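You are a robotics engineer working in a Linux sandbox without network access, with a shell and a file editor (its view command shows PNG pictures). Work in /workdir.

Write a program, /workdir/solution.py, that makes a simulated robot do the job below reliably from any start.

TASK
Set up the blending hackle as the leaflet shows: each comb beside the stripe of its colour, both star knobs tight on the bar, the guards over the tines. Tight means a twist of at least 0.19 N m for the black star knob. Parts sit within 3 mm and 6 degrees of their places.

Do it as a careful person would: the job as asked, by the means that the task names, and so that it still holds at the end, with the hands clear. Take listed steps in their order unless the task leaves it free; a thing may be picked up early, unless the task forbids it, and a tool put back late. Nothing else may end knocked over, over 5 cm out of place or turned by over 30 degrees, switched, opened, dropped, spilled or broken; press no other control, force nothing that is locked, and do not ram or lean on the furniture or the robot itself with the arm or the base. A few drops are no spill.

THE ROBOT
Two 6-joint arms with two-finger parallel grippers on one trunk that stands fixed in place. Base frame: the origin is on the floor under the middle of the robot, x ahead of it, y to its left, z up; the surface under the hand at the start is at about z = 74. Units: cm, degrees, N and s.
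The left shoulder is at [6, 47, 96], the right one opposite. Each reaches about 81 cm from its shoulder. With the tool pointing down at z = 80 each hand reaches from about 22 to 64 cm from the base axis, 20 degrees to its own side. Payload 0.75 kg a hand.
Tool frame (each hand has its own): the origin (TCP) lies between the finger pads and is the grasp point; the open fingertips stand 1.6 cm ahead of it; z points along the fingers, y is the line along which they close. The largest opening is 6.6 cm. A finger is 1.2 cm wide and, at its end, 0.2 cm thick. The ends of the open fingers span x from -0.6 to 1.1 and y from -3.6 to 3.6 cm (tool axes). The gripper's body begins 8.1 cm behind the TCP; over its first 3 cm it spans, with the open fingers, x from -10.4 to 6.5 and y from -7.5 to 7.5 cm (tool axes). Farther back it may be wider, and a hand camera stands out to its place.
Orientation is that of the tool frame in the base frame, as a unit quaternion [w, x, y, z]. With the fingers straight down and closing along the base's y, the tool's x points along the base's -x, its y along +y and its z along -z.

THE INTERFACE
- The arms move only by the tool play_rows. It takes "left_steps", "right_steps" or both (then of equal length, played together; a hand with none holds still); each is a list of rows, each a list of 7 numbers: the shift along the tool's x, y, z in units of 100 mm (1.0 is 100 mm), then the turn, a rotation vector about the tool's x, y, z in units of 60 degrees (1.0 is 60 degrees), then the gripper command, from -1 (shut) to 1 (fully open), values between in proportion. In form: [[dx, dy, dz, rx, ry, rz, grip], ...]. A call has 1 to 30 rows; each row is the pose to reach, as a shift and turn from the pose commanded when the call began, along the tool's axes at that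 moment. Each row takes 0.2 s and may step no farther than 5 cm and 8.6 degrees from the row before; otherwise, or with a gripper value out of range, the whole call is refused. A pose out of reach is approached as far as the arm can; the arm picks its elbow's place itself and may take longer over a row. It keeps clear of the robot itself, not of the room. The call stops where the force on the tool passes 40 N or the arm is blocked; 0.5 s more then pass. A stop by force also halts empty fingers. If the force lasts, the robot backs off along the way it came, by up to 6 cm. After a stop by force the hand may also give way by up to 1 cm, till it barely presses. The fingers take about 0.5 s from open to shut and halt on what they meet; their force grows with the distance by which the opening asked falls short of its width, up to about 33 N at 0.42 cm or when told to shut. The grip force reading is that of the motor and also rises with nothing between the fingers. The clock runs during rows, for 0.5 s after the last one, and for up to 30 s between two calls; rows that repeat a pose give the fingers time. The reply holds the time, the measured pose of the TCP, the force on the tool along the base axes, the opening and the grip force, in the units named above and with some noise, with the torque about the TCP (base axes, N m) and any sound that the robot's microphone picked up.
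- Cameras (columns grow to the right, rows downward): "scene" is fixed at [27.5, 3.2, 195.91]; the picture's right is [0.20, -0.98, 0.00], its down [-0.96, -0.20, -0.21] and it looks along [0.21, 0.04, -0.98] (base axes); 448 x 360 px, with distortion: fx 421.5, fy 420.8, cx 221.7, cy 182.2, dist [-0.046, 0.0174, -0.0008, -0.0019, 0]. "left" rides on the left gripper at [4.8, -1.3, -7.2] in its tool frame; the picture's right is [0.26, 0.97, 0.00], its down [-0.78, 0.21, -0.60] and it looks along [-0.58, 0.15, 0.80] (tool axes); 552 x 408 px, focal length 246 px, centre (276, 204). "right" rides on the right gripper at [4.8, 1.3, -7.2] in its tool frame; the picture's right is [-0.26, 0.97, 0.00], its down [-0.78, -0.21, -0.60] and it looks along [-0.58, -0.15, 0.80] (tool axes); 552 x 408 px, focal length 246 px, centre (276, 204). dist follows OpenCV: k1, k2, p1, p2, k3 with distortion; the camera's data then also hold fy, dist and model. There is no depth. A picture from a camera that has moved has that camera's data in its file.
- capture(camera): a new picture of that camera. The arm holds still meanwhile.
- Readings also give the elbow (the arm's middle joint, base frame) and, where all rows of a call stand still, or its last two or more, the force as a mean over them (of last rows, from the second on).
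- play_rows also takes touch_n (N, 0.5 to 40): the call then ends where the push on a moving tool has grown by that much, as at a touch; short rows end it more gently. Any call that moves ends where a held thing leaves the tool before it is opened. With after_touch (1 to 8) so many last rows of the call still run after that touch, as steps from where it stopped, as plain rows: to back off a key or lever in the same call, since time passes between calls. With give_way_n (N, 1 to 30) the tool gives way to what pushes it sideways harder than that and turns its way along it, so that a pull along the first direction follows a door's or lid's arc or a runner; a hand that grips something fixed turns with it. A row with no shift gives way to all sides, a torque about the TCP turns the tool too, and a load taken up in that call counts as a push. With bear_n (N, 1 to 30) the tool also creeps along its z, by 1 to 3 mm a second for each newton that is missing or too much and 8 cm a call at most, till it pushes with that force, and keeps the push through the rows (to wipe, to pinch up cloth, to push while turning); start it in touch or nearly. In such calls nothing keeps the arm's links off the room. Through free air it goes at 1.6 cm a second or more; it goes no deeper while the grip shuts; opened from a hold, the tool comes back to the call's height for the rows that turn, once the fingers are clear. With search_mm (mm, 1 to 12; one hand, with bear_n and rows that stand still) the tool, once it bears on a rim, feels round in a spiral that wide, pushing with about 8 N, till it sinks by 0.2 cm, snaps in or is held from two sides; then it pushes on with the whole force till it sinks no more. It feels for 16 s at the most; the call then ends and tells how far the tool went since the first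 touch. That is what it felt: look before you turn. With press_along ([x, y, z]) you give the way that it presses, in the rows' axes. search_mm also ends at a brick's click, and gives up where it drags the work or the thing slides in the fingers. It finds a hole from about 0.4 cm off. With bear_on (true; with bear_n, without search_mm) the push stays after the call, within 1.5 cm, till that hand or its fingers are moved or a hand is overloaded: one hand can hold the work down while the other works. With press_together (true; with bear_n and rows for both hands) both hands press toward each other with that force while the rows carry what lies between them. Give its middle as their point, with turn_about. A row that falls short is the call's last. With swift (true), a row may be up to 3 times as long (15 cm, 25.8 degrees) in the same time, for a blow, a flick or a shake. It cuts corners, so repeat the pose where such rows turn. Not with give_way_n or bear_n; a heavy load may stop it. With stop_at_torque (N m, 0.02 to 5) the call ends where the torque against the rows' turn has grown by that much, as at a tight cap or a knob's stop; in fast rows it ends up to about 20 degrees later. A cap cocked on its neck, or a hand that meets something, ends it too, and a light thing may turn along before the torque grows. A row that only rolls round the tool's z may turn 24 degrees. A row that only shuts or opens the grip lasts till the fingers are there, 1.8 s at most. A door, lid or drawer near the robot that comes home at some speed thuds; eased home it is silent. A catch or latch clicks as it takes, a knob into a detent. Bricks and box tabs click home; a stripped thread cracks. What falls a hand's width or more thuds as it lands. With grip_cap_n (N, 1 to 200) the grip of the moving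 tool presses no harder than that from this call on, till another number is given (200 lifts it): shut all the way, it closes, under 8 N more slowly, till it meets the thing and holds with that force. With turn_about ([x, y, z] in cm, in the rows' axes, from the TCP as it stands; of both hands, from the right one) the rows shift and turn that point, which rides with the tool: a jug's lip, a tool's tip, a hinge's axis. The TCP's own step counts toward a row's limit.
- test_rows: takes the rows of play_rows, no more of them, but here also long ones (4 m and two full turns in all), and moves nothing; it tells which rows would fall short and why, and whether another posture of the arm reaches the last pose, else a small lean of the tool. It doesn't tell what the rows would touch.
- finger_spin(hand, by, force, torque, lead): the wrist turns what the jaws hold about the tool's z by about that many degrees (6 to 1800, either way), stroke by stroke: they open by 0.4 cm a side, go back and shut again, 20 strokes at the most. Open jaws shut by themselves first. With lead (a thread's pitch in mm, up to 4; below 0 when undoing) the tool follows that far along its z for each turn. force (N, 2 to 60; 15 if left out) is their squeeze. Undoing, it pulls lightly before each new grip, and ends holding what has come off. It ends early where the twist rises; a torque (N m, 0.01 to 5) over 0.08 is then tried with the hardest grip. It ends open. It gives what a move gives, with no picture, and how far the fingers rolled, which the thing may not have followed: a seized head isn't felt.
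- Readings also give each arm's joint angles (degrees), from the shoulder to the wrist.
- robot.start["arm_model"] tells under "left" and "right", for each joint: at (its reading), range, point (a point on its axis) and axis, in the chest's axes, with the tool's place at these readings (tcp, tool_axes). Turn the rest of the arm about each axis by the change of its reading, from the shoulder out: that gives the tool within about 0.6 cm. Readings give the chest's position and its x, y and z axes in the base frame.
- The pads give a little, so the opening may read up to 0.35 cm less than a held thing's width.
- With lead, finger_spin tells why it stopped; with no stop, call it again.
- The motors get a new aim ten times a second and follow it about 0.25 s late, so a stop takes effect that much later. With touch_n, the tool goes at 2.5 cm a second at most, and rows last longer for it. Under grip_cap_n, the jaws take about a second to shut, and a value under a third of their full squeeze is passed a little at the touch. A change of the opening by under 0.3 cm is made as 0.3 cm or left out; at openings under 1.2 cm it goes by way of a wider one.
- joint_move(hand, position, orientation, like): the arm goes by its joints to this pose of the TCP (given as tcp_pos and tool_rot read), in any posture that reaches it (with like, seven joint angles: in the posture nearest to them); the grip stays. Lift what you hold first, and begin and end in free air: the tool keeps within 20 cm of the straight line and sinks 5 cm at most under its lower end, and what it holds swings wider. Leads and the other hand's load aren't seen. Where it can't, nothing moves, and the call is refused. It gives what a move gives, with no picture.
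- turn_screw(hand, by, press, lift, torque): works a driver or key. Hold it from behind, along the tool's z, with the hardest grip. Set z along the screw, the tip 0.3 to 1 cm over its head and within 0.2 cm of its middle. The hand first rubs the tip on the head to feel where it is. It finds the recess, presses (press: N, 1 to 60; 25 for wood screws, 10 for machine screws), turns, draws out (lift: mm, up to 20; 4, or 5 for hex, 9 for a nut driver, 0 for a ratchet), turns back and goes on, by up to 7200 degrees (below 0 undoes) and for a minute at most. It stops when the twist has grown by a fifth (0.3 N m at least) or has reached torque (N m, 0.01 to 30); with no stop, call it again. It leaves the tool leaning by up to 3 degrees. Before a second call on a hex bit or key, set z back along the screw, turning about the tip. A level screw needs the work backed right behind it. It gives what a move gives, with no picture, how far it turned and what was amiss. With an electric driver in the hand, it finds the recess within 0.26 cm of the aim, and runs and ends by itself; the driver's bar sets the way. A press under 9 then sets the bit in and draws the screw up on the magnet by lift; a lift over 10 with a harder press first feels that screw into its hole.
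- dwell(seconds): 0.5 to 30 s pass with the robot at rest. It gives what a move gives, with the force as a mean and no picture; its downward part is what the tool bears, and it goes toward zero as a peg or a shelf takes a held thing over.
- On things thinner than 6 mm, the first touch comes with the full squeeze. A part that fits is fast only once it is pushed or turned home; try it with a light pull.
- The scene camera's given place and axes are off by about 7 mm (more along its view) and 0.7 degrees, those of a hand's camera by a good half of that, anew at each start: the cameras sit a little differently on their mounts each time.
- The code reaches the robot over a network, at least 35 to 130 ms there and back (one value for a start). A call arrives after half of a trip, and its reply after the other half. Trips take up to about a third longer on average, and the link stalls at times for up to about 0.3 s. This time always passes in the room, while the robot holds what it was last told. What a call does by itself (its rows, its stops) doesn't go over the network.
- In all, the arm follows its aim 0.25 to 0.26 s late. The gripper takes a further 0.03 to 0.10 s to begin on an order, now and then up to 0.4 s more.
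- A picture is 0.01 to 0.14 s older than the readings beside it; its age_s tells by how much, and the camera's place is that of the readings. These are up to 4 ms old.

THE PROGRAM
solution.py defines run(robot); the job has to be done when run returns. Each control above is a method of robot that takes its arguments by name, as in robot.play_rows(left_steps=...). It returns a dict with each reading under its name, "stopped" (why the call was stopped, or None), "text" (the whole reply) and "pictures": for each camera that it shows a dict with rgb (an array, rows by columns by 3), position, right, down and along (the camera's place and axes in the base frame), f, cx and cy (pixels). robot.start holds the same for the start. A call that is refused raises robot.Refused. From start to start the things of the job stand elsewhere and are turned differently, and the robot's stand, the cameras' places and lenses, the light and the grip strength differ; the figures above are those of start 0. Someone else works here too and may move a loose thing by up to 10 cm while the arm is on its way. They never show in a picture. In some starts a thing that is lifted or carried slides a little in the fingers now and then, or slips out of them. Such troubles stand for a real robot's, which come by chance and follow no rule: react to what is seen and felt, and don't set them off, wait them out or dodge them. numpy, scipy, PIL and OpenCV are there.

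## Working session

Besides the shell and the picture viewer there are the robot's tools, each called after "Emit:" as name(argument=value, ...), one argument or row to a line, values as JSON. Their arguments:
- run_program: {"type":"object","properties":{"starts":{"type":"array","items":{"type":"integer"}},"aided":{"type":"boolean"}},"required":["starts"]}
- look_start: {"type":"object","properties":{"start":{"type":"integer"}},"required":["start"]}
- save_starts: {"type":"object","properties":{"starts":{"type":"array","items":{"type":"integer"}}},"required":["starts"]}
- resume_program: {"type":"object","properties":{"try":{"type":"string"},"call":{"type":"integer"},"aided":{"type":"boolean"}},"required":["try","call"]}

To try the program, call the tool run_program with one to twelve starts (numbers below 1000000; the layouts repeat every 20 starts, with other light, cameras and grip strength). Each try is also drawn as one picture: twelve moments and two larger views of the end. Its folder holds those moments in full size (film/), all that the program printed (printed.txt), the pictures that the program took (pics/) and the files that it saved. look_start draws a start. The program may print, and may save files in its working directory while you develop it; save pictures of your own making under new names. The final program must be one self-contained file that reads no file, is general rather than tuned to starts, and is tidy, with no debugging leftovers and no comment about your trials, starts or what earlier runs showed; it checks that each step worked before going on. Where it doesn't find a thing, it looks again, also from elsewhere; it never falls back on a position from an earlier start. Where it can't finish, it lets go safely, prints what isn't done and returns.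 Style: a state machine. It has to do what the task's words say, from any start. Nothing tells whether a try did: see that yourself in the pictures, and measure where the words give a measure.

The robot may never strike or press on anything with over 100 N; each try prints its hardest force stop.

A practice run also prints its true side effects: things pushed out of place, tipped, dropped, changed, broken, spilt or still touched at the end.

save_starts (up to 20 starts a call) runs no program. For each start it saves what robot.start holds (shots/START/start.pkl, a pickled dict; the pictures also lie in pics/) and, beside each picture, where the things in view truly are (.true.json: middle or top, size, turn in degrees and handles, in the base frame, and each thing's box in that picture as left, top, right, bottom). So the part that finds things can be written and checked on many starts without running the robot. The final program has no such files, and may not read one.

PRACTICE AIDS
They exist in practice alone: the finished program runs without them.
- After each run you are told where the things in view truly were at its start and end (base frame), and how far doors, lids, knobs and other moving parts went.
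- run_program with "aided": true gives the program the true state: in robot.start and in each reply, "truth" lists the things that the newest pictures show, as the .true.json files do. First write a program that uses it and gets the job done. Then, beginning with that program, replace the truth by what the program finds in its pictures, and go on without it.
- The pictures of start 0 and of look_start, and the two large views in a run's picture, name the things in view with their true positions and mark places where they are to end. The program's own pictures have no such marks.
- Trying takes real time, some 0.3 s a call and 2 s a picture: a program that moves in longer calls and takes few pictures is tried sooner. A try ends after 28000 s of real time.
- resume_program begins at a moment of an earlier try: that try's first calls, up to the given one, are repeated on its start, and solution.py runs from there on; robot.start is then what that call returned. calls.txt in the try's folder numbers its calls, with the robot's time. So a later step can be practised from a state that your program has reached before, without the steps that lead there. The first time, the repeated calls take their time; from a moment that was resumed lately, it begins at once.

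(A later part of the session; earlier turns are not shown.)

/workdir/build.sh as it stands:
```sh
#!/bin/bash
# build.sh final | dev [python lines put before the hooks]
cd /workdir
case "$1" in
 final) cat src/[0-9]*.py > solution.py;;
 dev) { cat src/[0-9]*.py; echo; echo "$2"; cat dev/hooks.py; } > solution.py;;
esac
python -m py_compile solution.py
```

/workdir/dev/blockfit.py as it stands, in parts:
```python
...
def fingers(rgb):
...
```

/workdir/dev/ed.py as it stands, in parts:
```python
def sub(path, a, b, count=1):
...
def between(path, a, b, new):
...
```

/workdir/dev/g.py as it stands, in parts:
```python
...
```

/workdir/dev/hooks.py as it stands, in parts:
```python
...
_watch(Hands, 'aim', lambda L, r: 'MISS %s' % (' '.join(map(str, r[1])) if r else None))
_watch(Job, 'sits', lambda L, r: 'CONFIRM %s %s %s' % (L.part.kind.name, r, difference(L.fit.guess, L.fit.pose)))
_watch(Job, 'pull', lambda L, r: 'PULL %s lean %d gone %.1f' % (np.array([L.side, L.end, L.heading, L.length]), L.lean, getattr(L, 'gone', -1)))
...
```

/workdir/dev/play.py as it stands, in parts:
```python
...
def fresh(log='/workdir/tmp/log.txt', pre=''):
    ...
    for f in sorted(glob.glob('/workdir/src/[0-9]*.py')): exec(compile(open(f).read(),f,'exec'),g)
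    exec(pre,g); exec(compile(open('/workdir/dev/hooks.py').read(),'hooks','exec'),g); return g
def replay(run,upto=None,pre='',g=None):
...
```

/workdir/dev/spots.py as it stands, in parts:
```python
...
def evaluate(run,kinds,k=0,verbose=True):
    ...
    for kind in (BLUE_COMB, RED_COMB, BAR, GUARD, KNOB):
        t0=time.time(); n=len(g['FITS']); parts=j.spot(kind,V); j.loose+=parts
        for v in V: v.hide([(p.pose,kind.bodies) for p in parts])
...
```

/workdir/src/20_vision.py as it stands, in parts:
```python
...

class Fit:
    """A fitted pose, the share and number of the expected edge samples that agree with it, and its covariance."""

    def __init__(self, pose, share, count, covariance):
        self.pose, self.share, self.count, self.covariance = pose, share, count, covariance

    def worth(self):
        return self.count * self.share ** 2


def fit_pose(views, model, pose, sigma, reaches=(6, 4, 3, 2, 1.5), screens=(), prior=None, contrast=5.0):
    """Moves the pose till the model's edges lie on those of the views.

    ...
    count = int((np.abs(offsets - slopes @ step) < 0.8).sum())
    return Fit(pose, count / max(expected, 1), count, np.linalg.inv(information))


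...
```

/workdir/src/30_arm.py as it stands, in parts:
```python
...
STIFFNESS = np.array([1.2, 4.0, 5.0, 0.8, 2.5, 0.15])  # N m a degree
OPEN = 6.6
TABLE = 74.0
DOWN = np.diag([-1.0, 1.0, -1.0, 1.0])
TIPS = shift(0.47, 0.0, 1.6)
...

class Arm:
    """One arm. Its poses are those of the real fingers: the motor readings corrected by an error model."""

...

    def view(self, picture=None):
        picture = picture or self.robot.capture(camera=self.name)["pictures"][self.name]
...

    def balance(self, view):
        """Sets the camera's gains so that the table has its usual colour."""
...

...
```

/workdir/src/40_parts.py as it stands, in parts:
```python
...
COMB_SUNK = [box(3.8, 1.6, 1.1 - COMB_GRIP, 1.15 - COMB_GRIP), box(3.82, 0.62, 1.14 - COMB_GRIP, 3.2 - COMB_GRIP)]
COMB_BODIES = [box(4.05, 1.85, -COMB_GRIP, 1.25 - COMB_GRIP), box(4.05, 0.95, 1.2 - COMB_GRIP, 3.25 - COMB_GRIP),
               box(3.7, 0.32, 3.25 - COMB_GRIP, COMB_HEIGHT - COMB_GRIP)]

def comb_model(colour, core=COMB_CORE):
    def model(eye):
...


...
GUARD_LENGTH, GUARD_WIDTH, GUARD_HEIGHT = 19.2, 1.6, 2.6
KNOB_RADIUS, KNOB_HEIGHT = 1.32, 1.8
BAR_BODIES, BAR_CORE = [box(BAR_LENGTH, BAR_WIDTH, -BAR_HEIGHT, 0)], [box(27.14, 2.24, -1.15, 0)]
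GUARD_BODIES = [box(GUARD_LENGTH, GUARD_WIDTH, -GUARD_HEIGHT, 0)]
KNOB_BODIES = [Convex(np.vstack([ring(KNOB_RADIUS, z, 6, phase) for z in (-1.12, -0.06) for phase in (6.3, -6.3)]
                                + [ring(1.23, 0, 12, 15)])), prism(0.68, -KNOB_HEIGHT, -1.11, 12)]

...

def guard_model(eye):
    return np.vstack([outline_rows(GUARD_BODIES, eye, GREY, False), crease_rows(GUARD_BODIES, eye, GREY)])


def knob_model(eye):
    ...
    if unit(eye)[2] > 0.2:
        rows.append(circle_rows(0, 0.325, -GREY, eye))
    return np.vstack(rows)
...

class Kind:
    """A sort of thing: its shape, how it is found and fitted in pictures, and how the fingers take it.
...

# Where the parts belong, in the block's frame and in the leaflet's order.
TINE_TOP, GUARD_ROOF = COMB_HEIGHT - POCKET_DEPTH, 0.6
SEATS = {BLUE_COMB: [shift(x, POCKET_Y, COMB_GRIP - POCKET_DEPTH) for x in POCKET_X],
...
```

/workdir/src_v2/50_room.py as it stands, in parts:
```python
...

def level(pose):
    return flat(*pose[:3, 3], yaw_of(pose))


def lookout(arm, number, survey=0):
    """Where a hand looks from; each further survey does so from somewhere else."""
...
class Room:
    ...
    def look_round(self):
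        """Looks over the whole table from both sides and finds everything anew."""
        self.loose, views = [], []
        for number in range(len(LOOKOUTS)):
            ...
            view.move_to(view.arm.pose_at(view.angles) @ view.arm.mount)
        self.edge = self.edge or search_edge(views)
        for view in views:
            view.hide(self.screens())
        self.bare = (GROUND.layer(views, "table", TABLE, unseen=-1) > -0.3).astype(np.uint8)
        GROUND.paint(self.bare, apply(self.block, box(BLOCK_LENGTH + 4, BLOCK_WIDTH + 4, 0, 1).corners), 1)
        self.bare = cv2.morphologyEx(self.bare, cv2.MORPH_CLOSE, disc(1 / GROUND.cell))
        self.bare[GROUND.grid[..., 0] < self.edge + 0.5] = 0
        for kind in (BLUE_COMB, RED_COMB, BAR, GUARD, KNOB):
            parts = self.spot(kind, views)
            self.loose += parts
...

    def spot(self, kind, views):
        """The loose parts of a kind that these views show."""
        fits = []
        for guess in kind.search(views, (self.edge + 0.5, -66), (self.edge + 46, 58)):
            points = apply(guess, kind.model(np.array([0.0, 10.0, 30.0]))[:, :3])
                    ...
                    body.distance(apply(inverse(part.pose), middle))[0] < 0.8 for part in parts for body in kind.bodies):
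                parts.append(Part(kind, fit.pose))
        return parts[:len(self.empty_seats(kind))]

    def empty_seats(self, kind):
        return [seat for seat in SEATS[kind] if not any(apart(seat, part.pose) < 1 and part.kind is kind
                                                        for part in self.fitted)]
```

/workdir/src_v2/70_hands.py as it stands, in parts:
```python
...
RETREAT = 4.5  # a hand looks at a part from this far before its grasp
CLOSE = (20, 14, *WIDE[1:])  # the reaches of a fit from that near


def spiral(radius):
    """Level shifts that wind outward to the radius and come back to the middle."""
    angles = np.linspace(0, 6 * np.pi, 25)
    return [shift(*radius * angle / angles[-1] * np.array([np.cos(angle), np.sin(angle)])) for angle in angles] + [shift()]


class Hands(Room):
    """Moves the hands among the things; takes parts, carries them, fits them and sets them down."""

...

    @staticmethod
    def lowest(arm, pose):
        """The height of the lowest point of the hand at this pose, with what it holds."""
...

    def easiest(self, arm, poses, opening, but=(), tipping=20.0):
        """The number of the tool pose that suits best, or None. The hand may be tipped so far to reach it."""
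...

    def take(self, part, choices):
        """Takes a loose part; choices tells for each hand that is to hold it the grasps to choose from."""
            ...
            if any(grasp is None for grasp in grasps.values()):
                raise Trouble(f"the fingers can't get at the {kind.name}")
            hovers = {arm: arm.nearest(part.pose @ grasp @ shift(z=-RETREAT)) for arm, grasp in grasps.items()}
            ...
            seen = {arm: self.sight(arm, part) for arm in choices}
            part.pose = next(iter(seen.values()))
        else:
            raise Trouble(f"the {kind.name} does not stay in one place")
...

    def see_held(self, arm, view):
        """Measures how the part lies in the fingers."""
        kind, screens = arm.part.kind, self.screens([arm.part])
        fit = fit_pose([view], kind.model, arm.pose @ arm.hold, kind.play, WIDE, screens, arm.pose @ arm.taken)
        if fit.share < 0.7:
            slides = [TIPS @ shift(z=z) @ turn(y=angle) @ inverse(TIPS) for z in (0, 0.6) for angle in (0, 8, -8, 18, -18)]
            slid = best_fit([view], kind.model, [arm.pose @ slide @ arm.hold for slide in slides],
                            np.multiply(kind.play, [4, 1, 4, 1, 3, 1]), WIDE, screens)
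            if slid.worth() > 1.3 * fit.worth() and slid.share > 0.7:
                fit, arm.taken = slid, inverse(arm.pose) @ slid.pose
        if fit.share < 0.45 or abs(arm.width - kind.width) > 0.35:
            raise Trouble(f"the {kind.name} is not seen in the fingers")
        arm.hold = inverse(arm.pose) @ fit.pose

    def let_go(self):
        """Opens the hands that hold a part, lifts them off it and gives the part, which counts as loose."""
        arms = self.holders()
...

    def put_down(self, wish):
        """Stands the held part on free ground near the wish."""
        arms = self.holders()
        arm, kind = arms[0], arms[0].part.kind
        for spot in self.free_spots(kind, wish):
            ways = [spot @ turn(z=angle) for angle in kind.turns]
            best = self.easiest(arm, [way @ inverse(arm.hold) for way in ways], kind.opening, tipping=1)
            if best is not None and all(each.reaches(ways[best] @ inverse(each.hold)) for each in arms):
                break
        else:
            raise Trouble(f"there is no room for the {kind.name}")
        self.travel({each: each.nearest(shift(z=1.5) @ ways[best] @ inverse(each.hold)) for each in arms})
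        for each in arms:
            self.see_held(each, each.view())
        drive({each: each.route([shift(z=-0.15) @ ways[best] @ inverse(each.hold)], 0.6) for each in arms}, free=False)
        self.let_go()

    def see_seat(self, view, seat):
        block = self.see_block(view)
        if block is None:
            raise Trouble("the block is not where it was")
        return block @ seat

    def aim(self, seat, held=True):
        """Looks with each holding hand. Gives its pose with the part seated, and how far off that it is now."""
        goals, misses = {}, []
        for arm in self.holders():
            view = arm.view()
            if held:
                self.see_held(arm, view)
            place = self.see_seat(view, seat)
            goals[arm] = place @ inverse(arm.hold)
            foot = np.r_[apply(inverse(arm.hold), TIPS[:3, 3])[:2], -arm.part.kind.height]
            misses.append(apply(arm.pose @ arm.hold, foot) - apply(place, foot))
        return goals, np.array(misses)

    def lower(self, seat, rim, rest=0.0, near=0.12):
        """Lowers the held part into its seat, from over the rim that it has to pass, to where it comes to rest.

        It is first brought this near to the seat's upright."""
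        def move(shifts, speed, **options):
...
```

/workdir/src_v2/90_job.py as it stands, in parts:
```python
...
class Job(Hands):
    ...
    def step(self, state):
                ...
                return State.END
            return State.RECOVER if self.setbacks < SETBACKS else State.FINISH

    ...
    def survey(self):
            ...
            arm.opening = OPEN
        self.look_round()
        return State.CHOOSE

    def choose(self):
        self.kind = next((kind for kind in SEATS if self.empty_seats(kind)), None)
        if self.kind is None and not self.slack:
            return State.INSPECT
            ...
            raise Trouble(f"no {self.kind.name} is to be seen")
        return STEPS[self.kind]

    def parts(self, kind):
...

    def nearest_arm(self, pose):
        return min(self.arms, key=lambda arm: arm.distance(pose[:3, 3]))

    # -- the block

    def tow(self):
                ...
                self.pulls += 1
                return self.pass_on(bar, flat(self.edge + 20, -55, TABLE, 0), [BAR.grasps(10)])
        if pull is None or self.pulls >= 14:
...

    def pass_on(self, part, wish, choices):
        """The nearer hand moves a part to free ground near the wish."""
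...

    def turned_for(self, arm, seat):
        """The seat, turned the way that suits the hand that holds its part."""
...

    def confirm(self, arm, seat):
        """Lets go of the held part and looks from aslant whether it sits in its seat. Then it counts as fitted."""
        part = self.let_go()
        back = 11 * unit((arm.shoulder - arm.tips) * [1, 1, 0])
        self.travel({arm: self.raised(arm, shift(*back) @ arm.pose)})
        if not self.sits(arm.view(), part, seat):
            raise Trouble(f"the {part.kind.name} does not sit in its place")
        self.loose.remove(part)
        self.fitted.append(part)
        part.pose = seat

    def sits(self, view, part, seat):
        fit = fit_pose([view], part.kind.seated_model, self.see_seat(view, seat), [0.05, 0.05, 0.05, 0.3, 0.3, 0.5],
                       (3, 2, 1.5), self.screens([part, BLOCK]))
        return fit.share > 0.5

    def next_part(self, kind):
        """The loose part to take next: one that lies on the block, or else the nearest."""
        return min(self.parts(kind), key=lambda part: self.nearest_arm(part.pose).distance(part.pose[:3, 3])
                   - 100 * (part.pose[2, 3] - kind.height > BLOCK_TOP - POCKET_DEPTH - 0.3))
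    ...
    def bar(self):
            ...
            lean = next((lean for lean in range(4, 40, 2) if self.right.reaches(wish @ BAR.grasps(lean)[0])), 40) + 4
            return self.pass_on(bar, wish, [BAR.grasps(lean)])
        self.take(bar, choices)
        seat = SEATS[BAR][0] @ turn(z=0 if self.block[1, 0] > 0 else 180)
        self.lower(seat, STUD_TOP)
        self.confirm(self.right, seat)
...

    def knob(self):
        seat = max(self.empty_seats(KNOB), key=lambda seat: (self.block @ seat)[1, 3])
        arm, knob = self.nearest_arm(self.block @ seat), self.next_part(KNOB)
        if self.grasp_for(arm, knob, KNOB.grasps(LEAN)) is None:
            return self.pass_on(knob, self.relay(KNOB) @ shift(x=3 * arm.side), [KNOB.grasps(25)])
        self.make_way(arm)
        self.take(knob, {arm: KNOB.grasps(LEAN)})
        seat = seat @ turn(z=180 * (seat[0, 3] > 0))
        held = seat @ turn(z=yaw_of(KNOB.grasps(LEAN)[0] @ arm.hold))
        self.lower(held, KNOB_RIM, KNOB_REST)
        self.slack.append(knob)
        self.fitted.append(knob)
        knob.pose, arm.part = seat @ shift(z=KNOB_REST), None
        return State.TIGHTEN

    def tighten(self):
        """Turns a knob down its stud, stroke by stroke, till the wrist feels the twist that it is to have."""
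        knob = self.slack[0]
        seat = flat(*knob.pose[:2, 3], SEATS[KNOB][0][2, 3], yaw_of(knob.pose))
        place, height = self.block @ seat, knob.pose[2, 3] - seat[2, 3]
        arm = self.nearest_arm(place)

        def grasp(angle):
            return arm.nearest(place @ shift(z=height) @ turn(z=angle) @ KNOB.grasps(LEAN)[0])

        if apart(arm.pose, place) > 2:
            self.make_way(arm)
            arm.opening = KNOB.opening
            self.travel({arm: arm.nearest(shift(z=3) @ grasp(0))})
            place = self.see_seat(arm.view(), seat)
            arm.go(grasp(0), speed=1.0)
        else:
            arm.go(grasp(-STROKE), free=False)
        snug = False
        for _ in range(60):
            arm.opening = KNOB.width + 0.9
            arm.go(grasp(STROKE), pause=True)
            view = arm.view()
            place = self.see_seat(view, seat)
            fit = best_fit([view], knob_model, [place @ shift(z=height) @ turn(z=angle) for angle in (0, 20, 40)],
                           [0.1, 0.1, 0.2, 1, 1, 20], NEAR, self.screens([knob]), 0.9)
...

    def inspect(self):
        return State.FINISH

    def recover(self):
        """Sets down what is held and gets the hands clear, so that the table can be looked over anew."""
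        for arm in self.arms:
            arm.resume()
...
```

```bash
cd /workdir && python - <<'E'
import sys; sys.path.insert(0,'dev')
from ed import *
# ---- vision
between('src/20_vision.py','class Fit:','def fit_pose','''class Fit:
    """A fitted pose, how many edge samples agree with it, how many were expected, and its covariance."""

    def __init__(self, pose, count, expected, covariance):
        self.pose, self.count, self.expected, self.covariance = pose, count, expected, covariance
        self.share = count / max(expected, 1)

    def worth(self):
        return self.count * self.share ** 2


''')
sub('src/20_vision.py','Fit(pose, count / max(expected, 1), count, np.linalg.inv(information))','Fit(pose, count, expected, np.linalg.inv(information))')
# ---- arm
between('src/30_arm.py','    def view(self, picture=None):','    def balance','''    def feel(self):
        """Lets the robot feel round with the held part, pressing down, till that sinks."""
        play([{self: self.aim}] * 2, True, bear_n=8, search_mm=4, press_along=(-self.pose[2, :3]).tolist())
        self.resume()

    def view(self, picture=None):
        picture = picture or self.robot.capture(camera=self.name)["pictures"][self.name]
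        view = View(picture, self.pose @ self.mount, self.gains)
        view.arm, view.angles = self, self.angles
        view.screens = finger_screens(self.pose, self.width)
        return view

    def outlook(self, pose):
        """What the camera would have in sight with the open hand at this pose."""
        view = View(self.robot.start["pictures"][self.name], pose @ self.mount)
        view.screens = finger_screens(pose, OPEN)
        return view

''')
sub('src/30_arm.py','''class Arm:''','''class Rethink(Trouble):
    """A part was seen to lie otherwise than the step had reckoned with."""


class Arm:''')
# ---- parts
sub('src/40_parts.py','KNOB_RADIUS, KNOB_HEIGHT = 1.32, 1.8','KNOB_RADIUS, KNOB_HEIGHT = 1.343, 1.8')
sub('src/40_parts.py','for z in (-1.12, -0.06) for phase in (6.3, -6.3)]','for z in (-1.09, -0.08) for phase in (6.2, -6.2)]')
sub('src/40_parts.py','-KNOB_HEIGHT, -1.11, 12)','-KNOB_HEIGHT, -1.08, 12)')
sub('src/40_parts.py','circle_rows(0, 0.325,','circle_rows(0, 0.338,')
sub('src/40_parts.py','GUARD_ROOF = COMB_HEIGHT - POCKET_DEPTH, 0.6','GUARD_ROOF = COMB_HEIGHT - POCKET_DEPTH, 0.7')
between('src/40_parts.py','class Kind:','# Where the parts belong','''def toppled(pose):
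    return tilt_of(pose) > 25


class Kind:
    """A sort of thing: its shape, how it is found and fitted in pictures, and how the fingers take it.

    variants are other first guesses for a fit; width is what the shut fingers read on it, depth how far
    under its origin their tips go, and play how much it shifts in them as they shut."""

    symmetry = 180  # the turn about its upright that leaves it the same
    turns = (0, 180)  # the turns about its upright from which the fingers take it
    falls = ()  # the turns that take it from upright to the ways in which it lies once it has toppled

    def __init__(self, name, colour, bodies, model, search=None, variants=(), width=0.0, depth=0.0, play=()):
        self.name, self.colour, self.bodies, self.model, self.search = name, colour, bodies, model, search
        self.variants, self.width, self.depth, self.play = [np.eye(4), *variants], width, depth, play
        self.seated_model = model
        self.skin = np.vstack([np.linspace(a, b, int(np.linalg.norm(b - a) / 0.7) + 2)
                               for body in bodies for a, b, _, _ in body.edges])
        self.size, self.height = np.ptp(self.skin, axis=0), -self.skin[:, 2].min()
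        self.middle = bodies[0].corners.mean(0)
        self.opening = width + 1.4

    def bottom(self, pose):
        return apply(pose, self.skin)[:, 2].min()

    def lying(self, pose, fall):
        """Its pose on the same spot of the same ground, turned from upright by the fall."""
        result = shift(*apply(pose, self.middle)) @ fall @ shift(*-self.middle)
        return shift(z=self.bottom(pose) - self.bottom(result)) @ result

    def grasps(self, lean, x=0.0):
        """Tool poses in the thing's frame."""
        return [turn(z=angle) @ hand_pose((x, 0, -self.depth), 0, lean) for angle in self.turns]

    def righting_grasps(self, pose):
        """For a toppled thing: tool poses in its frame that close along the axis about which it fell."""
        upward, tilt = np.degrees(np.arctan2(pose[2, 1], pose[2, 0])), tilt_of(pose)
        return [shift(*self.middle) @ turn(z=upward) @ turn(y=tilt - lean) @ hand_pose((0, 0, -0.4), heading)
                for heading, most in ((180, LEANS[1]), (0, -LEANS[0])) for lean in np.linspace(0, min(most, tilt), 5)]

    def squared(self, hold):
        """A pose in the tool's frame after the flat pads have shut on the thing and set it straight."""
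        tips = TIPS[:3, 3]
        pinched = apply(inverse(hold), tips) * [1, 0, 1] if self.symmetry == 180 else self.middle
        up = unit(hold[:3, 2] * [1, 0, 1])
        along = unit(np.cross(hold[:3, 1] * (1 if self.symmetry < 180 else [0, 1, 0]), up))
        result = frame(np.c_[along, np.cross(up, along), up], apply(hold, pinched) * [1, 0, 1])
        return result @ shift(*-pinched)

    def tint(self, view, pose, screens):
        """From -1 to 1: how well the picture has this kind's colour where the pose puts it."""
        inside = view.cover([(pose, self.bodies[:1])]) & (view.shade("free") > 0) & ~view.cover(screens)
        return view.shade(self.colour)[inside].mean() if inside.any() else 0.0

    def fit(self, view, guess, reaches, screens=(), variants=None):
        """Fits a loose thing of this kind near the guess. Edges round another colour don't count."""
        sigma = [1.5, 1.5, 0.7, 3, 3, min(20, 120 / self.size[0])]
        guesses = [guess @ variant for variant in self.variants[:variants]]
        fit = best_fit([view], self.model, guesses, sigma, reaches, screens, 0.9)
        if self.tint(view, fit.pose, screens) < -0.7:
            fit.share = 0.0
        return fit

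    def fit_seated(self, view, place, screens):
        return fit_pose([view], self.seated_model, place, [0.05, 0.05, 0.05, 0.3, 0.3, 0.5], (3, 2, 1.5), screens)


class KnobKind(Kind):
    symmetry, turns = 60, range(0, 360, 15)
    falls = [turn(z=bearing) @ turn(y=tilt) @ turn(z=bearing) for tilt in (47, 90) for bearing in range(0, 360, 30)]
    falls += [turn(y=180)]

    def fit_seated(self, view, place, screens):
        """It may be turned any way, and be anywhere on its thread."""
        guesses = [place @ shift(z=z) @ turn(z=angle) for z in (0, 0.4, -0.4) for angle in (0, 20, 40)]
        return best_fit([view], self.model, guesses, [0.1, 0.1, 0.2, 1, 1, 20], (6, 4, 3, 2, 1.5), screens, 0.75)


def comb_kind(colour):
    kind = Kind(colour + " comb", colour, COMB_BODIES, comb_model(colour), comb_search(colour), (turn(z=25), turn(z=-25)),
                0.17, 0.0, (0.15, 0.08, 0.2, 0.8, 2, 1))
    kind.seated_model = comb_model(colour, COMB_SUNK)
    return kind


BLOCK = Kind("block", "wood", [box(BLOCK_LENGTH, BLOCK_WIDTH, TABLE - BLOCK_TOP, -0.02)], block_model)
TRAY = Kind("tray", "grey", [box(*TRAY_SIZE, TABLE - TRAY_TOP, 0)], tray_model)
BLUE_COMB, RED_COMB = comb_kind("blue"), comb_kind("red")
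LENGTHWISE = [shift(x) for x in (0.8, -0.8, 2.2, -2.2)]
BAR = Kind("bar", "grey", BAR_BODIES, bar_model, search_bar, LENGTHWISE, 2.26, 0.75, (0.3, 0.5, 0.5, 2, 3, 3))
GUARD = Kind("guard", "wood", GUARD_BODIES, guard_model, search_guards, LENGTHWISE, 1.5, 1.1, (0.3, 0.3, 0.3, 2, 3, 3))
KNOB = KnobKind("knob", "black", KNOB_BODIES, knob_model, search_knobs,
                [turn(z=20), turn(z=40), *(turn(z=72 * k) @ shift(x=0.8) for k in range(5))], 2.5, 0.75,
                (0.3, 0.3, 0.15, 3, 3, 15))

''')
sub('src/30_arm.py','OPEN = 6.6\n','OPEN = 6.6\nLEANS = (-38.0, 50.0)  # within these the hand keeps off the table; above zero the camera is on the low side\n')
# ---- room
sub('src/50_room.py','''        """Looks over the whole table from both sides and finds everything anew."""
        self.loose, views = [], []''','''        """Looks over the whole table from both sides, finds the block and the trays anew and gives the views."""
        views = []''')
sub('src/50_room.py','''        self.edge = self.edge or search_edge(views)
        for view in views:''','''        self.edge = self.edge or search_edge(views)
        return views

    def take_stock(self, views):
        """Finds the bare ground and the loose parts in the views."""
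        known, self.loose = self.loose, []
        for view in views:''')
sub('src/50_room.py','parts = self.spot(kind, views)','parts = self.spot(kind, views, [part.pose for part in known if part.kind is kind])')
sub('src/50_room.py','''    def spot(self, kind, views):
        """The loose parts of a kind that these views show."""
        fits = []
        for guess in kind.search(views, (self.edge + 0.5, -66), (self.edge + 46, 58)):''','''    def spot(self, kind, views, hints=()):
        """The loose parts of a kind that these views show. They are also looked for where the hints put them."""
        fits, wanted = [], len(self.empty_seats(kind))
        for guess in [*hints, *kind.search(views, (self.edge + 0.5, -66), (self.edge + 46, 58))] if wanted else ():''')
sub('src/50_room.py','return parts[:len(self.empty_seats(kind))]','return parts[:wanted]')
sub('src/50_room.py','''    def empty_seats(self, kind):
        return [seat for seat in SEATS[kind] if not any(apart(seat, part.pose) < 1 and part.kind is kind
                                                        for part in self.fitted)]''','''    def sitter(self, kind, seat):
        return next((part for part in self.fitted if part.kind is kind and apart(seat, part.pose) < 1), None)

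    def empty_seats(self, kind):
        return [seat for seat in SEATS[kind] if not self.sitter(kind, seat)]''')
# ---- hands
between('src/70_hands.py','def spiral','class Hands','')
between('src/70_hands.py','    def easiest','    def take','''    def easiest(self, arm, poses, opening, but=(), tipping=20.0, burdens=0.0):
        """The number of the tool pose that suits best, or None. The hand may be tipped so far to reach it."""
        obstacles, costs = self.obstacles(but), []
        for wanted in poses:
            pose = arm.nearest(wanted)
            angles, tipped = arm.solve(pose), np.linalg.norm(difference(wanted, pose)[3:])
            cost = np.inf
            if in_range(angles) and tipped <= tipping and abs(angles[5]) < 150:
                gap = min(self.clearance(shift(z=z) @ pose, opening, obstacles) for z in (0, 1.5, 3))
                cost = tipped / 8 + abs(angles[5]) / 90 + abs(angles[5] - arm.angles[5]) / 300 + 6 * max(0.7 - gap, 0)
            costs.append(cost)
        return int(np.argmin(np.add(costs, burdens))) if min(costs) < 12 else None

    def grasp_for(self, arm, part, grasps):
        """The best of the grasps. A toppled part has its own, of which those are best that let it be stood up."""
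        burdens = 0.0
        if toppled(part.pose):
            grasps = part.kind.righting_grasps(part.pose)
            burdens = np.array([abs(excess_lean(grasp)) / 8 + abs(lean_of(grasp)) / 40 for grasp in grasps])
        best = self.easiest(arm, [part.pose @ grasp for grasp in grasps], part.kind.opening, [part], burdens=burdens)
        return None if best is None else grasps[best]

    def sight(self, arm, part):
        """The pose of a loose part as the hand before it sees it."""
        view, kind = arm.view(), part.kind
        screens = self.screens([part])
        fit = kind.fit(view, part.pose, CLOSE, screens)
        if fit.share < 0.7:
            view.hide(screens)
            guesses = kind.search([view], part.pose[:2, 3] - 8, part.pose[:2, 3] + 8)[:3]
            fit = max([fit, *(kind.fit(view, guess, WIDE) for guess in guesses)], key=Fit.worth)
        if fit.share < 0.85 and kind.falls:
            near = fit.pose if fit.share > 0.3 else part.pose
            fit = max([fit, *(kind.fit(view, kind.lying(near, fall), WIDE, screens, 2)
                              for fall in [np.eye(4), *kind.falls])], key=Fit.worth)
        if fit.share < 0.55 or fit.count < 15:
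            raise Trouble(f"the {kind.name} is not where it was")
        turned = difference(part.pose, fit.pose)[5]
        return fit.pose @ turn(z=wrap(turned, kind.symmetry) - turned)

''')
sub('src/70_hands.py','''                raise Trouble(f"the fingers can't get at the {kind.name}")''','''                raise (Rethink if seen else Trouble)(f"the fingers can't get at the {kind.name}")''')
sub('src/70_hands.py','''            part.pose = next(iter(seen.values()))
''','''            before, part.pose = part.pose, next(iter(seen.values()))
            if toppled(before) != toppled(part.pose):
                raise Rethink(f"the {kind.name} lies otherwise than it seemed")
''')
between('src/70_hands.py','    def see_held','    def let_go','''    def see_held(self, arm, view):
        """Measures how the part lies in the fingers. Before its own colour it may show too few edges for that."""
        kind, screens = arm.part.kind, self.screens([arm.part])
        fit = fit_pose([view], kind.model, arm.pose @ arm.hold, kind.play, WIDE, screens, arm.pose @ arm.taken)
        if fit.share < 0.75:
            guesses = [arm.pose @ slide @ arm.hold for slide in SLIDES]
            guesses += [arm.pose @ arm.hold @ variant for variant in kind.variants[1:3]]
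            slid = best_fit([view], kind.model, guesses, np.multiply(kind.play, [4, 1, 4, 1, 3, 1]), WIDE, screens)
            if slid.worth() > 1.3 * fit.worth() and slid.share > 0.7:
                fit, arm.taken = slid, inverse(arm.pose) @ slid.pose
        if abs(arm.width - kind.width) > 0.35 or fit.share < 0.5 and kind.tint(view, arm.pose @ arm.hold, screens) < -0.2:
            raise Trouble(f"the {kind.name} is not seen in the fingers")
        if fit.share > 0.5:
            arm.hold = inverse(arm.pose) @ fit.pose

''')
sub('src/70_hands.py','''# the reaches of a fit from that near
''','''# the reaches of a fit from that near
SLIDES = [TIPS @ shift(z=z) @ turn(y=angle) @ inverse(TIPS) for z in (0, 0.6) for angle in (0, 8, -8, 18, -18)]


def lean_of(tool):
    return np.degrees(np.arctan2(-tool[2, 0], -tool[2, 2]))


def excess_lean(tool):
    return lean_of(tool) - np.clip(lean_of(tool), *LEANS)
''')
between('src/70_hands.py','    def put_down',None,'''    def put_down(self, wish):
        """Stands the held part on free ground near the wish, as upright as the hand's lean allows."""
        def standing(arm, spot, height=0.0):
            tool = spot @ inverse(arm.hold)
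            tool = tool @ TIPS @ turn(y=excess_lean(tool)) @ inverse(TIPS)
            return shift(z=TABLE + height - kind.bottom(tool @ arm.hold)) @ tool

        arms = self.holders()
        kind = arms[0].part.kind
        for spot in self.free_spots(kind, wish):
            ways = [spot @ turn(z=angle) for angle in kind.turns]
            best = self.easiest(arms[0], [standing(arms[0], way) for way in ways], kind.opening, tipping=1)
            if best is not None and all(arm.reaches(standing(arm, ways[best])) for arm in arms):
                break
        else:
            raise Trouble(f"there is no room for the {kind.name}")
        self.travel({arm: arm.nearest(standing(arm, ways[best], 1.5)) for arm in arms})
        for arm in arms:
            self.see_held(arm, arm.view())
        drive({arm: arm.route([arm.nearest(standing(arm, ways[best], -0.15))], 0.6) for arm in arms}, free=False)
        self.let_go()

    def see_seat(self, view, seat):
        block = self.see_block(view)
        if block is None:
            raise Trouble("the block is not where it was")
        return block @ seat

    def aim(self, seat, held=True):
        """Looks with each holding hand. Gives its pose with the part seated, and how far off that it is now.

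        A part in two hands pivots in their fingers, so there each hand keeps its lean and only minds its own end."""
        goals, misses, arms = {}, [], self.holders()
        for arm in arms:
            view = arm.view()
            if held:
                self.see_held(arm, view)
            place = self.see_seat(view, seat)
            foot = np.r_[apply(inverse(arm.hold), TIPS[:3, 3])[:2], -arm.part.kind.height]
            goal = place @ inverse(arm.hold if len(arms) == 1 else arm.taken)
            goals[arm] = shift(*apply(place, foot) - apply(goal @ arm.hold, foot)) @ goal
            misses.append(apply(arm.pose @ arm.hold, foot) - apply(place, foot))
        return goals, np.array(misses)

    def lower(self, seat, rim, rest=0.0, feel=False):
        """Lowers the held part into its seat, from over the rim that it has to pass, to where it comes to rest.

        With feel, a hand that is left on the rim feels round for the way in."""
        def move(heights, speed, **options):
            drive({arm: arm.route([arm.nearest(shift(z=z) @ goal) for z in heights], speed)
                   for arm, goal in goals.items()}, **options)

        sunk = min((rim + rest) / 2, rest + 0.45)
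        self.travel({arm: self.raised(arm, self.block @ seat @ inverse(arm.hold)) for arm in self.holders()})
        goals, misses = self.aim(seat)
        move([max(misses[:, 2].min() - 1, rim + 1), rim + 1], 1.5)
        for _ in range(5):
            for _ in range(5):
                goals, misses = self.aim(seat)
                if np.linalg.norm(misses[:, :2], axis=1).max() < 0.12 and np.abs(misses[:, 2] - rim - 0.3).max() < 0.25:
                    break
                move([rim + 0.3], 0.5)
            for depth in sorted({max(rim - 0.5, rest - 0.2) if feel else rest - 0.2, rest - 0.2}, reverse=True):
                move([depth], 0.4, free=False)
                goals, misses = self.aim(seat, held=False)
                stuck = [arm for arm, miss in zip(goals, misses) if miss[2] > max(sunk, depth + 0.35)]
                if stuck and feel:
                    for arm in stuck:
                        arm.feel()
                    goals, misses = self.aim(seat, held=False)
                if misses[:, 2].max() > max(sunk, depth + 0.35):
                    break
            else:
                return
            move([rim + 0.7], 0.6)
        raise Trouble(f"the {self.holders()[0].part.kind.name} does not go into its place")

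    def vantage(self, arm, kind, place, screens, views):
        """A pose, high over all things and unlike those of the views, that shows a seat well from aslant."""
        foot, scores = apply(place, kind.middle), []
        for swing, back, side in itertools.product((0, 40, -40, 80, -80), (3, 10), (-7, 0, 7)):
            pose = flat(*foot, yaw_of(arm.pose @ DOWN) + swing) @ hand_pose((-back, side, 0), 0, 10)
            pose = self.raised(arm, pose)
            if arm.reaches(pose):
                view = arm.outlook(pose)
                points = apply(place, kind.seated_model(apply(inverse(place), view.eye))[:, :3])
                fresh = all(np.linalg.norm(view.eye - other.eye) > 6 for other in views)
                aslant = unit(view.eye - foot)[2] < 0.93
                scores.append((view.shows(points, screens).sum() * fresh * aslant * (1 - abs(swing) / 200), pose))
        if not scores:
            raise Trouble(f"the {kind.name}'s place can't be looked at")
        return max(scores, key=lambda score: score[0])[1]

    def seated(self, kind, seat, views, arm=None, but=()):
        """The pose on the block of a part that sits in the seat, or None if two views show none.

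        Views are taken as far as those at hand don't do, and added to them."""
        arm, denials = arm or self.nearest_arm(self.block @ seat), 0
        screens = self.screens([BLOCK, self.sitter(kind, seat), *but])
        for number in range(len(views) + 3):
            if number == len(views):
                self.make_way(arm)
                arm.opening = OPEN
                self.travel({arm: self.vantage(arm, kind, self.block @ seat, screens, views)})
                views.append(arm.view())
                views[-1].block = self.see_seat(views[-1], np.eye(4))
            view = views[number]
            fit = kind.fit_seated(view, view.block @ seat, screens)
            if fit.expected >= 25 and unit(view.eye - apply(fit.pose, kind.middle))[2] < 0.95:
                if fit.share > 0.6:
                    return inverse(view.block) @ fit.pose
                denials += 1
            if denials >= 2 and number >= len(views) - 1:
                break
        return None
''')
sub('src/70_hands.py','''    @staticmethod
    def lowest''','''    def nearest_arm(self, pose):
        return min(self.arms, key=lambda arm: arm.distance(pose[:3, 3]))

    @staticmethod
    def lowest''')
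# ---- job
sub('src/90_job.py','''    def nearest_arm(self, pose):
        return min(self.arms, key=lambda arm: arm.distance(pose[:3, 3]))

''','')
between('src/90_job.py','TIGHT = ','STEPS =','''TIGHT, FIRM = 0.21, 0.3  # N m: the least twist that a knob may be left with, and what it is turned to if the grip allows
KNOB_RIM, KNOB_REST = STUD_TOP - BAR_HEIGHT, 0.6  # over its seat: on top of the stud, and on the thread's start
SETBACKS = 14


class State(enum.Enum):
    CALIBRATE, SURVEY, CHOOSE, TOW, STAND_UP, COMB, BAR, KNOB, TIGHTEN, GUARD, INSPECT, RECOVER, FINISH, END = range(14)


''')
sub('src/90_job.py','''            return State.RECOVER if self.setbacks < SETBACKS else State.FINISH''','''            if self.setbacks >= SETBACKS:
                return State.FINISH
            return State.CHOOSE if isinstance(trouble, Rethink) else State.RECOVER''')
between('src/90_job.py','        self.look_round()','    def choose','''        views = self.look_round()
        if self.kind:
            self.review([BLUE_COMB, RED_COMB] if self.kind is RED_COMB else [self.kind])
        self.take_stock(views)
        return State.CHOOSE

    def review(self, kinds):
        """Looks anew which seats of these kinds are taken."""
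        views = []
        for kind in kinds:
            for seat in SEATS[kind]:
                known, pose = self.sitter(kind, seat), self.seated(kind, seat, views, but=self.loose)
                if known and pose is None:
                    self.fitted.remove(known)
                    self.slack = [knob for knob in self.slack if knob is not known]
                elif pose is not None and not known:
                    self.fitted.append(Part(kind, seat))
                    self.slack += self.fitted[-1:] * (kind is KNOB)

''')
sub('src/90_job.py','''        return STEPS[self.kind]
''','''        return State.STAND_UP if toppled(self.next_part(self.kind).pose) else STEPS[self.kind]
''')
sub('src/90_job.py','self.kind = next((kind for kind in SEATS if self.empty_seats(kind)), None)\n        if self.kind is None and not self.slack:','self.kind = KNOB if self.slack else next((kind for kind in SEATS if self.empty_seats(kind)), None)\n        if self.kind is None:')
sub('src/90_job.py',"flat(self.edge + 20, -55, TABLE, 0), [BAR.grasps(10)])","flat(self.edge + 20, -55, TABLE, 0), BAR.grasps(10))")
between('src/90_job.py','    def pass_on','    def turned_for','''    def pass_on(self, part, wish, grasps):
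        """The nearer hand moves a part to free ground near the wish."""
        arm = self.nearest_arm(part.pose)
        self.make_way(arm)
        self.take(part, {arm: grasps})
        self.put_down(wish)
        return State.CHOOSE

    def stand_up(self):
        part = self.next_part(self.kind)
        return self.pass_on(part, level(part.pose), [])

''')
sub('src/90_job.py','return self.pass_on(bar, wish, [BAR.grasps(lean)])','return self.pass_on(bar, wish, BAR.grasps(lean))')
sub('src/90_job.py','self.lower(seat, STUD_TOP)','self.lower(seat, STUD_TOP, feel=True)')
between('src/90_job.py','    def confirm','    def comb','''    def confirm(self, arm, seat):
        """Lets go of the held part and looks whether it sits in its seat. Then it counts as fitted."""
        part = self.let_go()
        if self.seated(part.kind, seat, [], arm, [part]) is None:
            raise Trouble(f"the {part.kind.name} does not sit in its place")
        self.loose.remove(part)
        self.fitted.append(part)
        part.pose = seat

    def next_part(self, kind):
        """The loose part to take next: one that lies on the block, or else the one nearest to the hand it is for."""
        arms = [self.nearest_arm(self.block @ self.knob_seat())] if kind is KNOB else self.arms
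        return min(self.parts(kind), key=lambda part: min(arm.distance(part.pose[:3, 3]) for arm in arms)
                   - 100 * (kind.bottom(part.pose) > BLOCK_TOP - POCKET_DEPTH - 0.3))

    def knob_seat(self):
        return max(self.empty_seats(KNOB), key=lambda seat: (self.block @ seat)[1, 3])

''')
between('src/90_job.py','    def knob(self)','    def guard','''    def knob(self):
        seat, knob = self.knob_seat(), self.next_part(KNOB)
        arm = self.nearest_arm(self.block @ seat)
        if self.grasp_for(arm, knob, KNOB.grasps(LEAN)) is None:
            return self.pass_on(knob, self.relay(KNOB) @ shift(x=3 * arm.side), KNOB.grasps(25))
        self.make_way(arm)
        self.take(knob, {arm: KNOB.grasps(LEAN)})
        held = seat @ turn(z=180 * (seat[0, 3] > 0) + yaw_of(KNOB.grasps(LEAN)[0] @ arm.hold))
        self.lower(held, KNOB_RIM, KNOB_REST, feel=True)
        self.slack.append(knob)
        self.fitted.append(knob)
        knob.pose, arm.part = seat @ shift(z=KNOB_REST), None
        return State.TIGHTEN

    def tighten(self):
        """Turns a knob down its stud, stroke by stroke, till the wrist feels the twist that it is to have."""
        knob = self.slack[0]
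        seat = flat(*knob.pose[:2, 3], SEATS[KNOB][0][2, 3], 180 * (knob.pose[0, 3] > 0))
        place, height = self.block @ seat, knob.pose[2, 3] - seat[2, 3]
        arm, twists = self.nearest_arm(place), []

        def grasp(angle):
            return arm.nearest(place @ shift(z=height) @ turn(z=angle) @ KNOB.grasps(LEAN)[0])

        if arm.opening > 0:
            self.make_way(arm)
            arm.opening = KNOB.opening
            self.travel({arm: arm.nearest(shift(z=3) @ grasp(0))})
            place = self.see_seat(arm.view(), seat)
            arm.go(grasp(0), speed=1.0)
        else:
            arm.go(grasp(-STROKE), free=False)
        for _ in range(50):
            arm.opening = KNOB.width + 0.9
            arm.go(grasp(STROKE), pause=True)
            view = arm.view()
            place = self.see_seat(view, seat)
            fit = KNOB.fit_seated(view, place @ shift(z=height), self.screens([knob]))
            if fit.share < 0.45:
                raise Trouble("the knob is not on its stud")
            height = difference(place, fit.pose)[2]
            knob.pose = seat @ shift(z=height)
            if apart(arm.pose, grasp(STROKE)) > 0.2:
                arm.go(grasp(STROKE))
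            grip([arm], 0)
            arm.go(grasp(-STROKE), speed=1.2 if height < 0.12 else 3.5, free=False, may_stop=True,
                   stop_at_torque=FIRM + 0.03)
            if height < 0.2:
                twists.append(arm.twist())
                if twists[-1] >= FIRM or np.greater(twists, TIGHT).sum() >= 4:
                    self.slack.remove(knob)
                    break
        grip([arm], KNOB.width + 0.9)
        arm.go(grasp(0))
        self.rise([arm], 3)
        if knob in self.slack:
            raise Trouble("the knob does not get tight")
        return State.CHOOSE

''')
sub('src/90_job.py','''    def inspect(self):
        return State.FINISH
''','''    def inspect(self):
        """Looks over all seats once more. A guard that has come off is put on again."""
        self.kind = GUARD
        self.review(SEATS)
        return State.SURVEY if [kind for kind in SEATS if self.empty_seats(kind)] == [GUARD] else State.FINISH
''')
# hooks
sub('dev/hooks.py',"""_watch(Job, 'sits', lambda L, r: 'CONFIRM %s %s %s' % (L.part.kind.name, r, difference(L.fit.guess, L.fit.pose)))""",
"""_watch(Hands, 'seated', lambda L, r: 'CONFIRM %s %s denials %d views %d %s' % (L.kind.name, r is not None, L.denials, len(L.views), difference(L.fit.guess, L.fit.pose)))
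_watch(KnobKind, 'fit_seated', lambda L, r: 'KNOB %.2f %d z %.2f' % (r.share, r.count, r.pose[2, 3] - 80.6))
_watch(Job, 'tighten', lambda L, r: 'TIGHT %s' % np.array(L.twists))
_watch(Arm, 'feel', lambda L, r: 'FEEL %s %s' % (L.self.tips, L.self.reply['text'].split('\\n')[-1][:300]))""")
sub('dev/spots.py','parts=j.spot(kind,V)','parts=j.spot(kind,V)')
E
grep -n "arm.pose @ DOWN" src/70_hands.py; cat > tmp/c.py <<'E'
import sys; sys.path.insert(0,'/workdir/dev')
from g import *
for l in (-60,-20,20,70):
    t=hand_pose((0,0,0),30,l); t2=t@TIPS@turn(y=excess_lean(t))@inverse(TIPS); print(l,lean_of(t),lean_of(t2),yaw_of(t@DOWN))
for tilt in (47,90,180):
    p=KNOB.lying(shift(40,-40,76.4),turn(z=33)@turn(y=tilt)@turn(z=17))
    print(tilt,p[:3,3],KNOB.bottom(p),[(round(lean_of(p@q)),round(lean_of(q)),round((p@q)[2,1],2)) for q in KNOB.righting_grasps(p)])
E
python tmp/c.py; python dev/spots.py '019_*,020_*'
```

```text
248:            pose = flat(*foot, yaw_of(arm.pose @ DOWN) + swing) @ hand_pose((-back, side, 0), 0, 10)
-60 -59.99999999999999 -38.0 29.999999999999993
-20 -20.0 -20.0 29.999999999999996
20 20.0 20.0 29.999999999999996
70 70.0 49.99999999999999 29.999999999999993
47 [ 40.24 -39.84  76.31] 74.60000000000001 [(0, 47, np.float64(0.0)), (-12, 35, np.float64(0.0)), (-24, 24, np.float64(0.0)), (-35, 12, np.float64(0.0)), (-47, 0, np.float64(0.0)), (0, -47, np.float64(-0.0)), (10, -38, np.float64(-0.0)), (19, -28, np.float64(-0.0)), (29, -18, np.float64(-0.0)), (38, -9, np.float64(-0.0))]
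90 [ 40.33 -39.79  75.92] 74.60000000000001 [(0, 90, np.float64(0.0)), (-12, 78, np.float64(0.0)), (-25, 65, np.float64(0.0)), (-38, 52, np.float64(0.0)), (-50, 40, np.float64(0.0)), (0, -90, np.float64(-0.0)), (9, -80, np.float64(-0.0)), (19, -71, np.float64(-0.0)), (28, -62, np.float64(-0.0)), (38, -52, np.float64(-0.0))]
180 [ 40.  -40.   74.6] 74.60000000000001 [(0, 180, np.float64(0.0)), (-12, 168, np.float64(-0.0)), (-25, 155, np.float64(-0.0)), (-38, 142, np.float64(-0.0)), (-50, 130, np.float64(-0.0)), (0, -180, np.float64(-0.0)), (9, -170, np.float64(-0.0)), (19, -161, np.float64(-0.0)), (29, -152, np.float64(-0.0)), (38, -142, np.float64(-0.0))]
019_start1 edge 22.4 blu 0.7/1s; red 0.5/1s; bar 0.0/1s; gua 0.2/1s; [[0.97, 29], [0.84, 26]]; kno 0.3/1s
020_start0 edge 32.1 blu 1.2/1s; red 1.2/1s; bar 0.8/1s; gua 1.0/1s; [[1.00, 31], [1.00, 31]]; kno 0.9/1s
020_start2 edge 31.6 blu 0.8/1s; red 0.8/1s; bar 0.5/1s; gua 0.7/1s; [[1.00, 31], [1.00, 31]]; kno 0.6/1s
020_start3 edge 27.1 blu 1.1/1s; red 0.8/1s; bar 0.3/1s; gua 0.6/1s; [[1.00, 31], [0.94, 29]]; kno 0.8/1s
020_start4 edge 26.9 blu 0.6/1s; red 0.6/1s; bar 0.5/1s; gua 0.5/1s; [[1.00, 31], [0.79, 22]]; kno 0.5/1s
020_start5 edge 27.6 blu 0.3/1s; red 0.4/1s; bar 0.2/1s; gua 0.3/1s; [[1.00, 31], [1.00, 28]]; kno 0.2/1s
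020_start6 edge 21.6 blu 1.0/1s; red 1.0/1s; bar 0.6/1s; gua 0.5/1s; [[1.00, 31], [0.97, 30]]; kno 0.4/1s
020_start7 edge 27.1 blu 0.6/1s; red 0.7/1s; bar 0.9/1s; gua 0.7/1s; [[1.00, 31], [1.00, 29]]; kno 0.7/1s
020_start8 edge 32.1 blu 0.8/1s; red 0.8/1s; bar 0.4/1s; gua 0.6/1s; [[0.93, 26], [1.00, 26]]; kno 0.5/1s
020_start9 edge 22.4 blu 0.3/1s; red 0.3/1s; tilt bar 15; bar 1.1/1s; gua 0.3/1s; [[1.00, 31], [1.00, 28]]; kno 0.2/1s
020_start10 edge 32.6 blu 0.5/1s; red 0.4/1s; bar 0.4/1s; gua 0.5/1s; PHANTOM knob [ 47. -47.  76.]; [[1.00, 30], [0.74, 23], [0.67, 14], [0.64, 14]]; kno 0.1/2s
```

```bash
cd /workdir && python - <<'E'
import sys; sys.path.insert(0,'dev')
from ed import *
sub('src/40_parts.py','((180, LEANS[1]), (0, -LEANS[0]))','((0, LEANS[1]), (180, -LEANS[0]))')
sub('src/50_room.py','parts.append(Part(kind, fit.pose))','parts.append(Part(kind, fit.pose if kind.falls and toppled(fit.pose) else level(fit.pose)))')
sub('src/40_parts.py','''def toppled(pose):''','''def level(pose):
    return flat(*pose[:3, 3], yaw_of(pose))


def toppled(pose):''')
sub('src/50_room.py','''def level(pose):
    return flat(*pose[:3, 3], yaw_of(pose))


''','')
E
cat > tmp/c.py <<'E'
import sys; sys.path.insert(0,'/workdir/dev')
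from g import *
import time
for j,v,L in moments(g,'022_start0',lambda n,c:n==216):
    t=time.time(); a=v.arm; seat=L['seat']; sc=j.screens([BLOCK,L['part']])
    p=j.vantage(a,RED_COMB,j.block@seat,sc,[]); o=a.outlook(p); pl=j.block@seat
    print(time.time()-t,(p@TIPS)[:3,3],yaw_of(p@DOWN),pl[:3,3],o.shows(apply(pl,RED_COMB.seated_model(apply(inverse(pl),o.eye))[:,:3]),sc).sum())
for run in runs('022_*'):
  out=[]
  for j,v,L in moments(g,run,lambda n,c:'confirm' in c):
    k=L['part'].kind; b=j.see_block(v); f=k.fit_seated(v,b@L['seat'],j.screens([BLOCK,L['part']]))
    e=[k.fit_seated(v,b@s,j.screens([BLOCK]+[q for q in [L['part']] if 0])) for s in j.empty_seats(k) if apart(s,L['seat'])>1]
    out.append('%s %.2f/%d (%s)'%(k.name[:3],f.share,f.expected,' '.join('%.2f/%d'%(x.share,x.expected) for x in e if x.expected>=15)))
  print(run,'; '.join(out))
E
python tmp/c.py && ./build.sh dev "STOP = lambda j, s: j.setbacks > 3"
```

```text
0.2463212013244629 [37.82  1.6  88.01] -95.73039876774618 [37.52 -1.38 83.1 ] 65
022_start0 blu 0.91/44 (0.25/16 0.72/54 0.61/51); blu 0.95/21 (0.42/48 0.57/49); blu 0.92/25 (0.44/50); blu 0.93/28 (); red 0.90/21 (0.00/30 0.00/52 0.00/50); red 0.33/3 (0.04/49 0.00/43)
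022_start1 blu 0.94/47 (0.72/50 0.45/51); blu 0.93/29 (0.61/51 0.67/49); blu 0.91/35 (0.61/49); blu 0.92/36 (); red 0.95/21 (0.00/26 0.00/50 0.00/49); red 0.96/26 (0.00/51 0.00/49); red 0.89/28 (0.00/49); red 0.97/30 (); bar 0.76/96 (); gua 0.93/103 (0.39/88); gua 0.85/88 ()
022_start5 blu 0.90/49 (0.62/29 0.56/54); blu 0.94/34 (0.51/51 0.65/51); blu 1.00/14 (0.46/48); blu 0.88/26 (); red 0.87/31 (0.00/15 0.02/55 0.00/50); red 1.00/12 (0.00/49 0.00/47); red 1.00/12 (0.00/47); red 1.00/20 ()
022_start9 blu 0.98/51 (0.60/65 0.55/62); blu 0.84/49 (0.40/58 0.64/55); blu 0.88/52 (0.48/48); blu 0.91/44 (); red 0.92/52 (0.00/19 0.02/65 0.00/62); red 0.85/54 (0.00/61 0.02/61); red 0.93/54 (0.02/60); red 0.85/54 ()
```

```bash
cd /workdir && python - <<'E'
import sys; sys.path.insert(0,'dev')
from ed import *
between('src/40_parts.py','COMB_BODIES = ','def comb_model','''COMB_BODIES = [box(4.05, 0.95, 1.2 - COMB_GRIP, 3.25 - COMB_GRIP), box(4.05, 1.85, -COMB_GRIP, 1.25 - COMB_GRIP),
               box(3.7, 0.32, 3.25 - COMB_GRIP, COMB_HEIGHT - COMB_GRIP)]


''')
between('src/40_parts.py','def comb_kind','BLOCK = Kind','''class CombKind(Kind):
    def __init__(self, colour):
        super().__init__(colour + " comb", colour, COMB_BODIES, comb_model(colour), comb_search(colour),
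                         (turn(z=25), turn(z=-25)), 0.17, 0.0, (0.15, 0.08, 0.2, 0.8, 2, 1))
        self.seated_model = comb_model(colour, COMB_SUNK)

    def fit_seated(self, view, place, screens):
        """An empty pocket has much the same edges, so the colour counts too."""
        fit = super().fit_seated(view, place, screens)
        fit.share *= self.tint(view, fit.pose, screens) > 0.1
        return fit


''')
sub('src/40_parts.py','comb_kind("blue"), comb_kind("red")','CombKind("blue"), CombKind("red")')
E
cat > tmp/c.py <<'E'
import sys; sys.path.insert(0,'/workdir/dev')
from g import *
for run in runs('022_*'):
  out=[]
  for j,v,L in moments(g,run,lambda n,c:'confirm' in c):
    k=L['part'].kind; b=j.see_block(v); sc=j.screens([BLOCK,L['part']])
    e=[k.tint(v,b@s,j.screens([BLOCK])) for s in j.empty_seats(k) if apart(s,L['seat'])>1]
    out.append('%s %.2f (%s)'%(k.name[:3],k.tint(v,b@L['seat'],sc),' '.join('%.1f'%x for x in e)))
  print(run,'; '.join(out))
E
python tmp/c.py && python dev/spots.py '020_start[2349]' && ./build.sh dev "STOP = lambda j, s: j.setbacks > 3"
```

```text
022_start0 blu 0.09 (-0.9 -0.9 -0.9); blu 0.49 (-1.0 -1.0); blu 0.65 (-1.0); blu 0.75 (); red 0.55 (-1.0 -1.0 -1.0); red -1.00 (-1.0 -1.0)
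022_start1 blu 0.61 (-0.8 -0.9 -0.9); blu 0.73 (-0.9 -0.9); blu 0.78 (-0.9); blu 0.77 (); red 0.50 (-1.0 -1.0 -1.0); red 0.74 (-1.0 -1.0); red 0.82 (-1.0); red 0.85 (); bar 0.48 (); gua 0.85 (-0.8); gua 0.68 ()
022_start5 blu 0.15 (0.0 -0.9 -0.9); blu 0.50 (-1.0 -1.0); blu 0.17 (-1.0); blu 0.55 (); red 0.71 (-1.0 -1.0 -1.0); red -0.19 (-1.0 -1.0); red 0.17 (-1.0); red 0.51 ()
022_start9 blu 0.17 (-1.0 -1.0 -1.0); blu 0.52 (-1.0 -1.0); blu 0.47 (-1.0); blu 0.30 (); red 0.53 (-1.0 -1.0 -1.0); red 0.84 (-1.0 -1.0); red 0.86 (-1.0); red 0.69 ()
020_start2 edge 31.6 blu 0.8/1s; red 0.8/1s; bar 0.5/1s; gua 0.7/1s; [[1.00, 31], [1.00, 31]]; kno 0.6/1s
020_start3 edge 27.1 blu 1.1/1s; red 0.8/1s; bar 0.3/1s; gua 0.6/1s; [[1.00, 31], [0.94, 29]]; kno 0.8/1s
020_start4 edge 26.9 blu 0.6/1s; red 0.6/1s; bar 0.5/1s; gua 0.4/1s; [[1.00, 31], [0.79, 22]]; kno 0.5/1s
020_start9 edge 22.4 blu 0.3/1s; red 0.3/1s; bar 1.0/1s; gua 0.2/1s; [[1.00, 31], [1.00, 28]]; kno 0.2/1s
```

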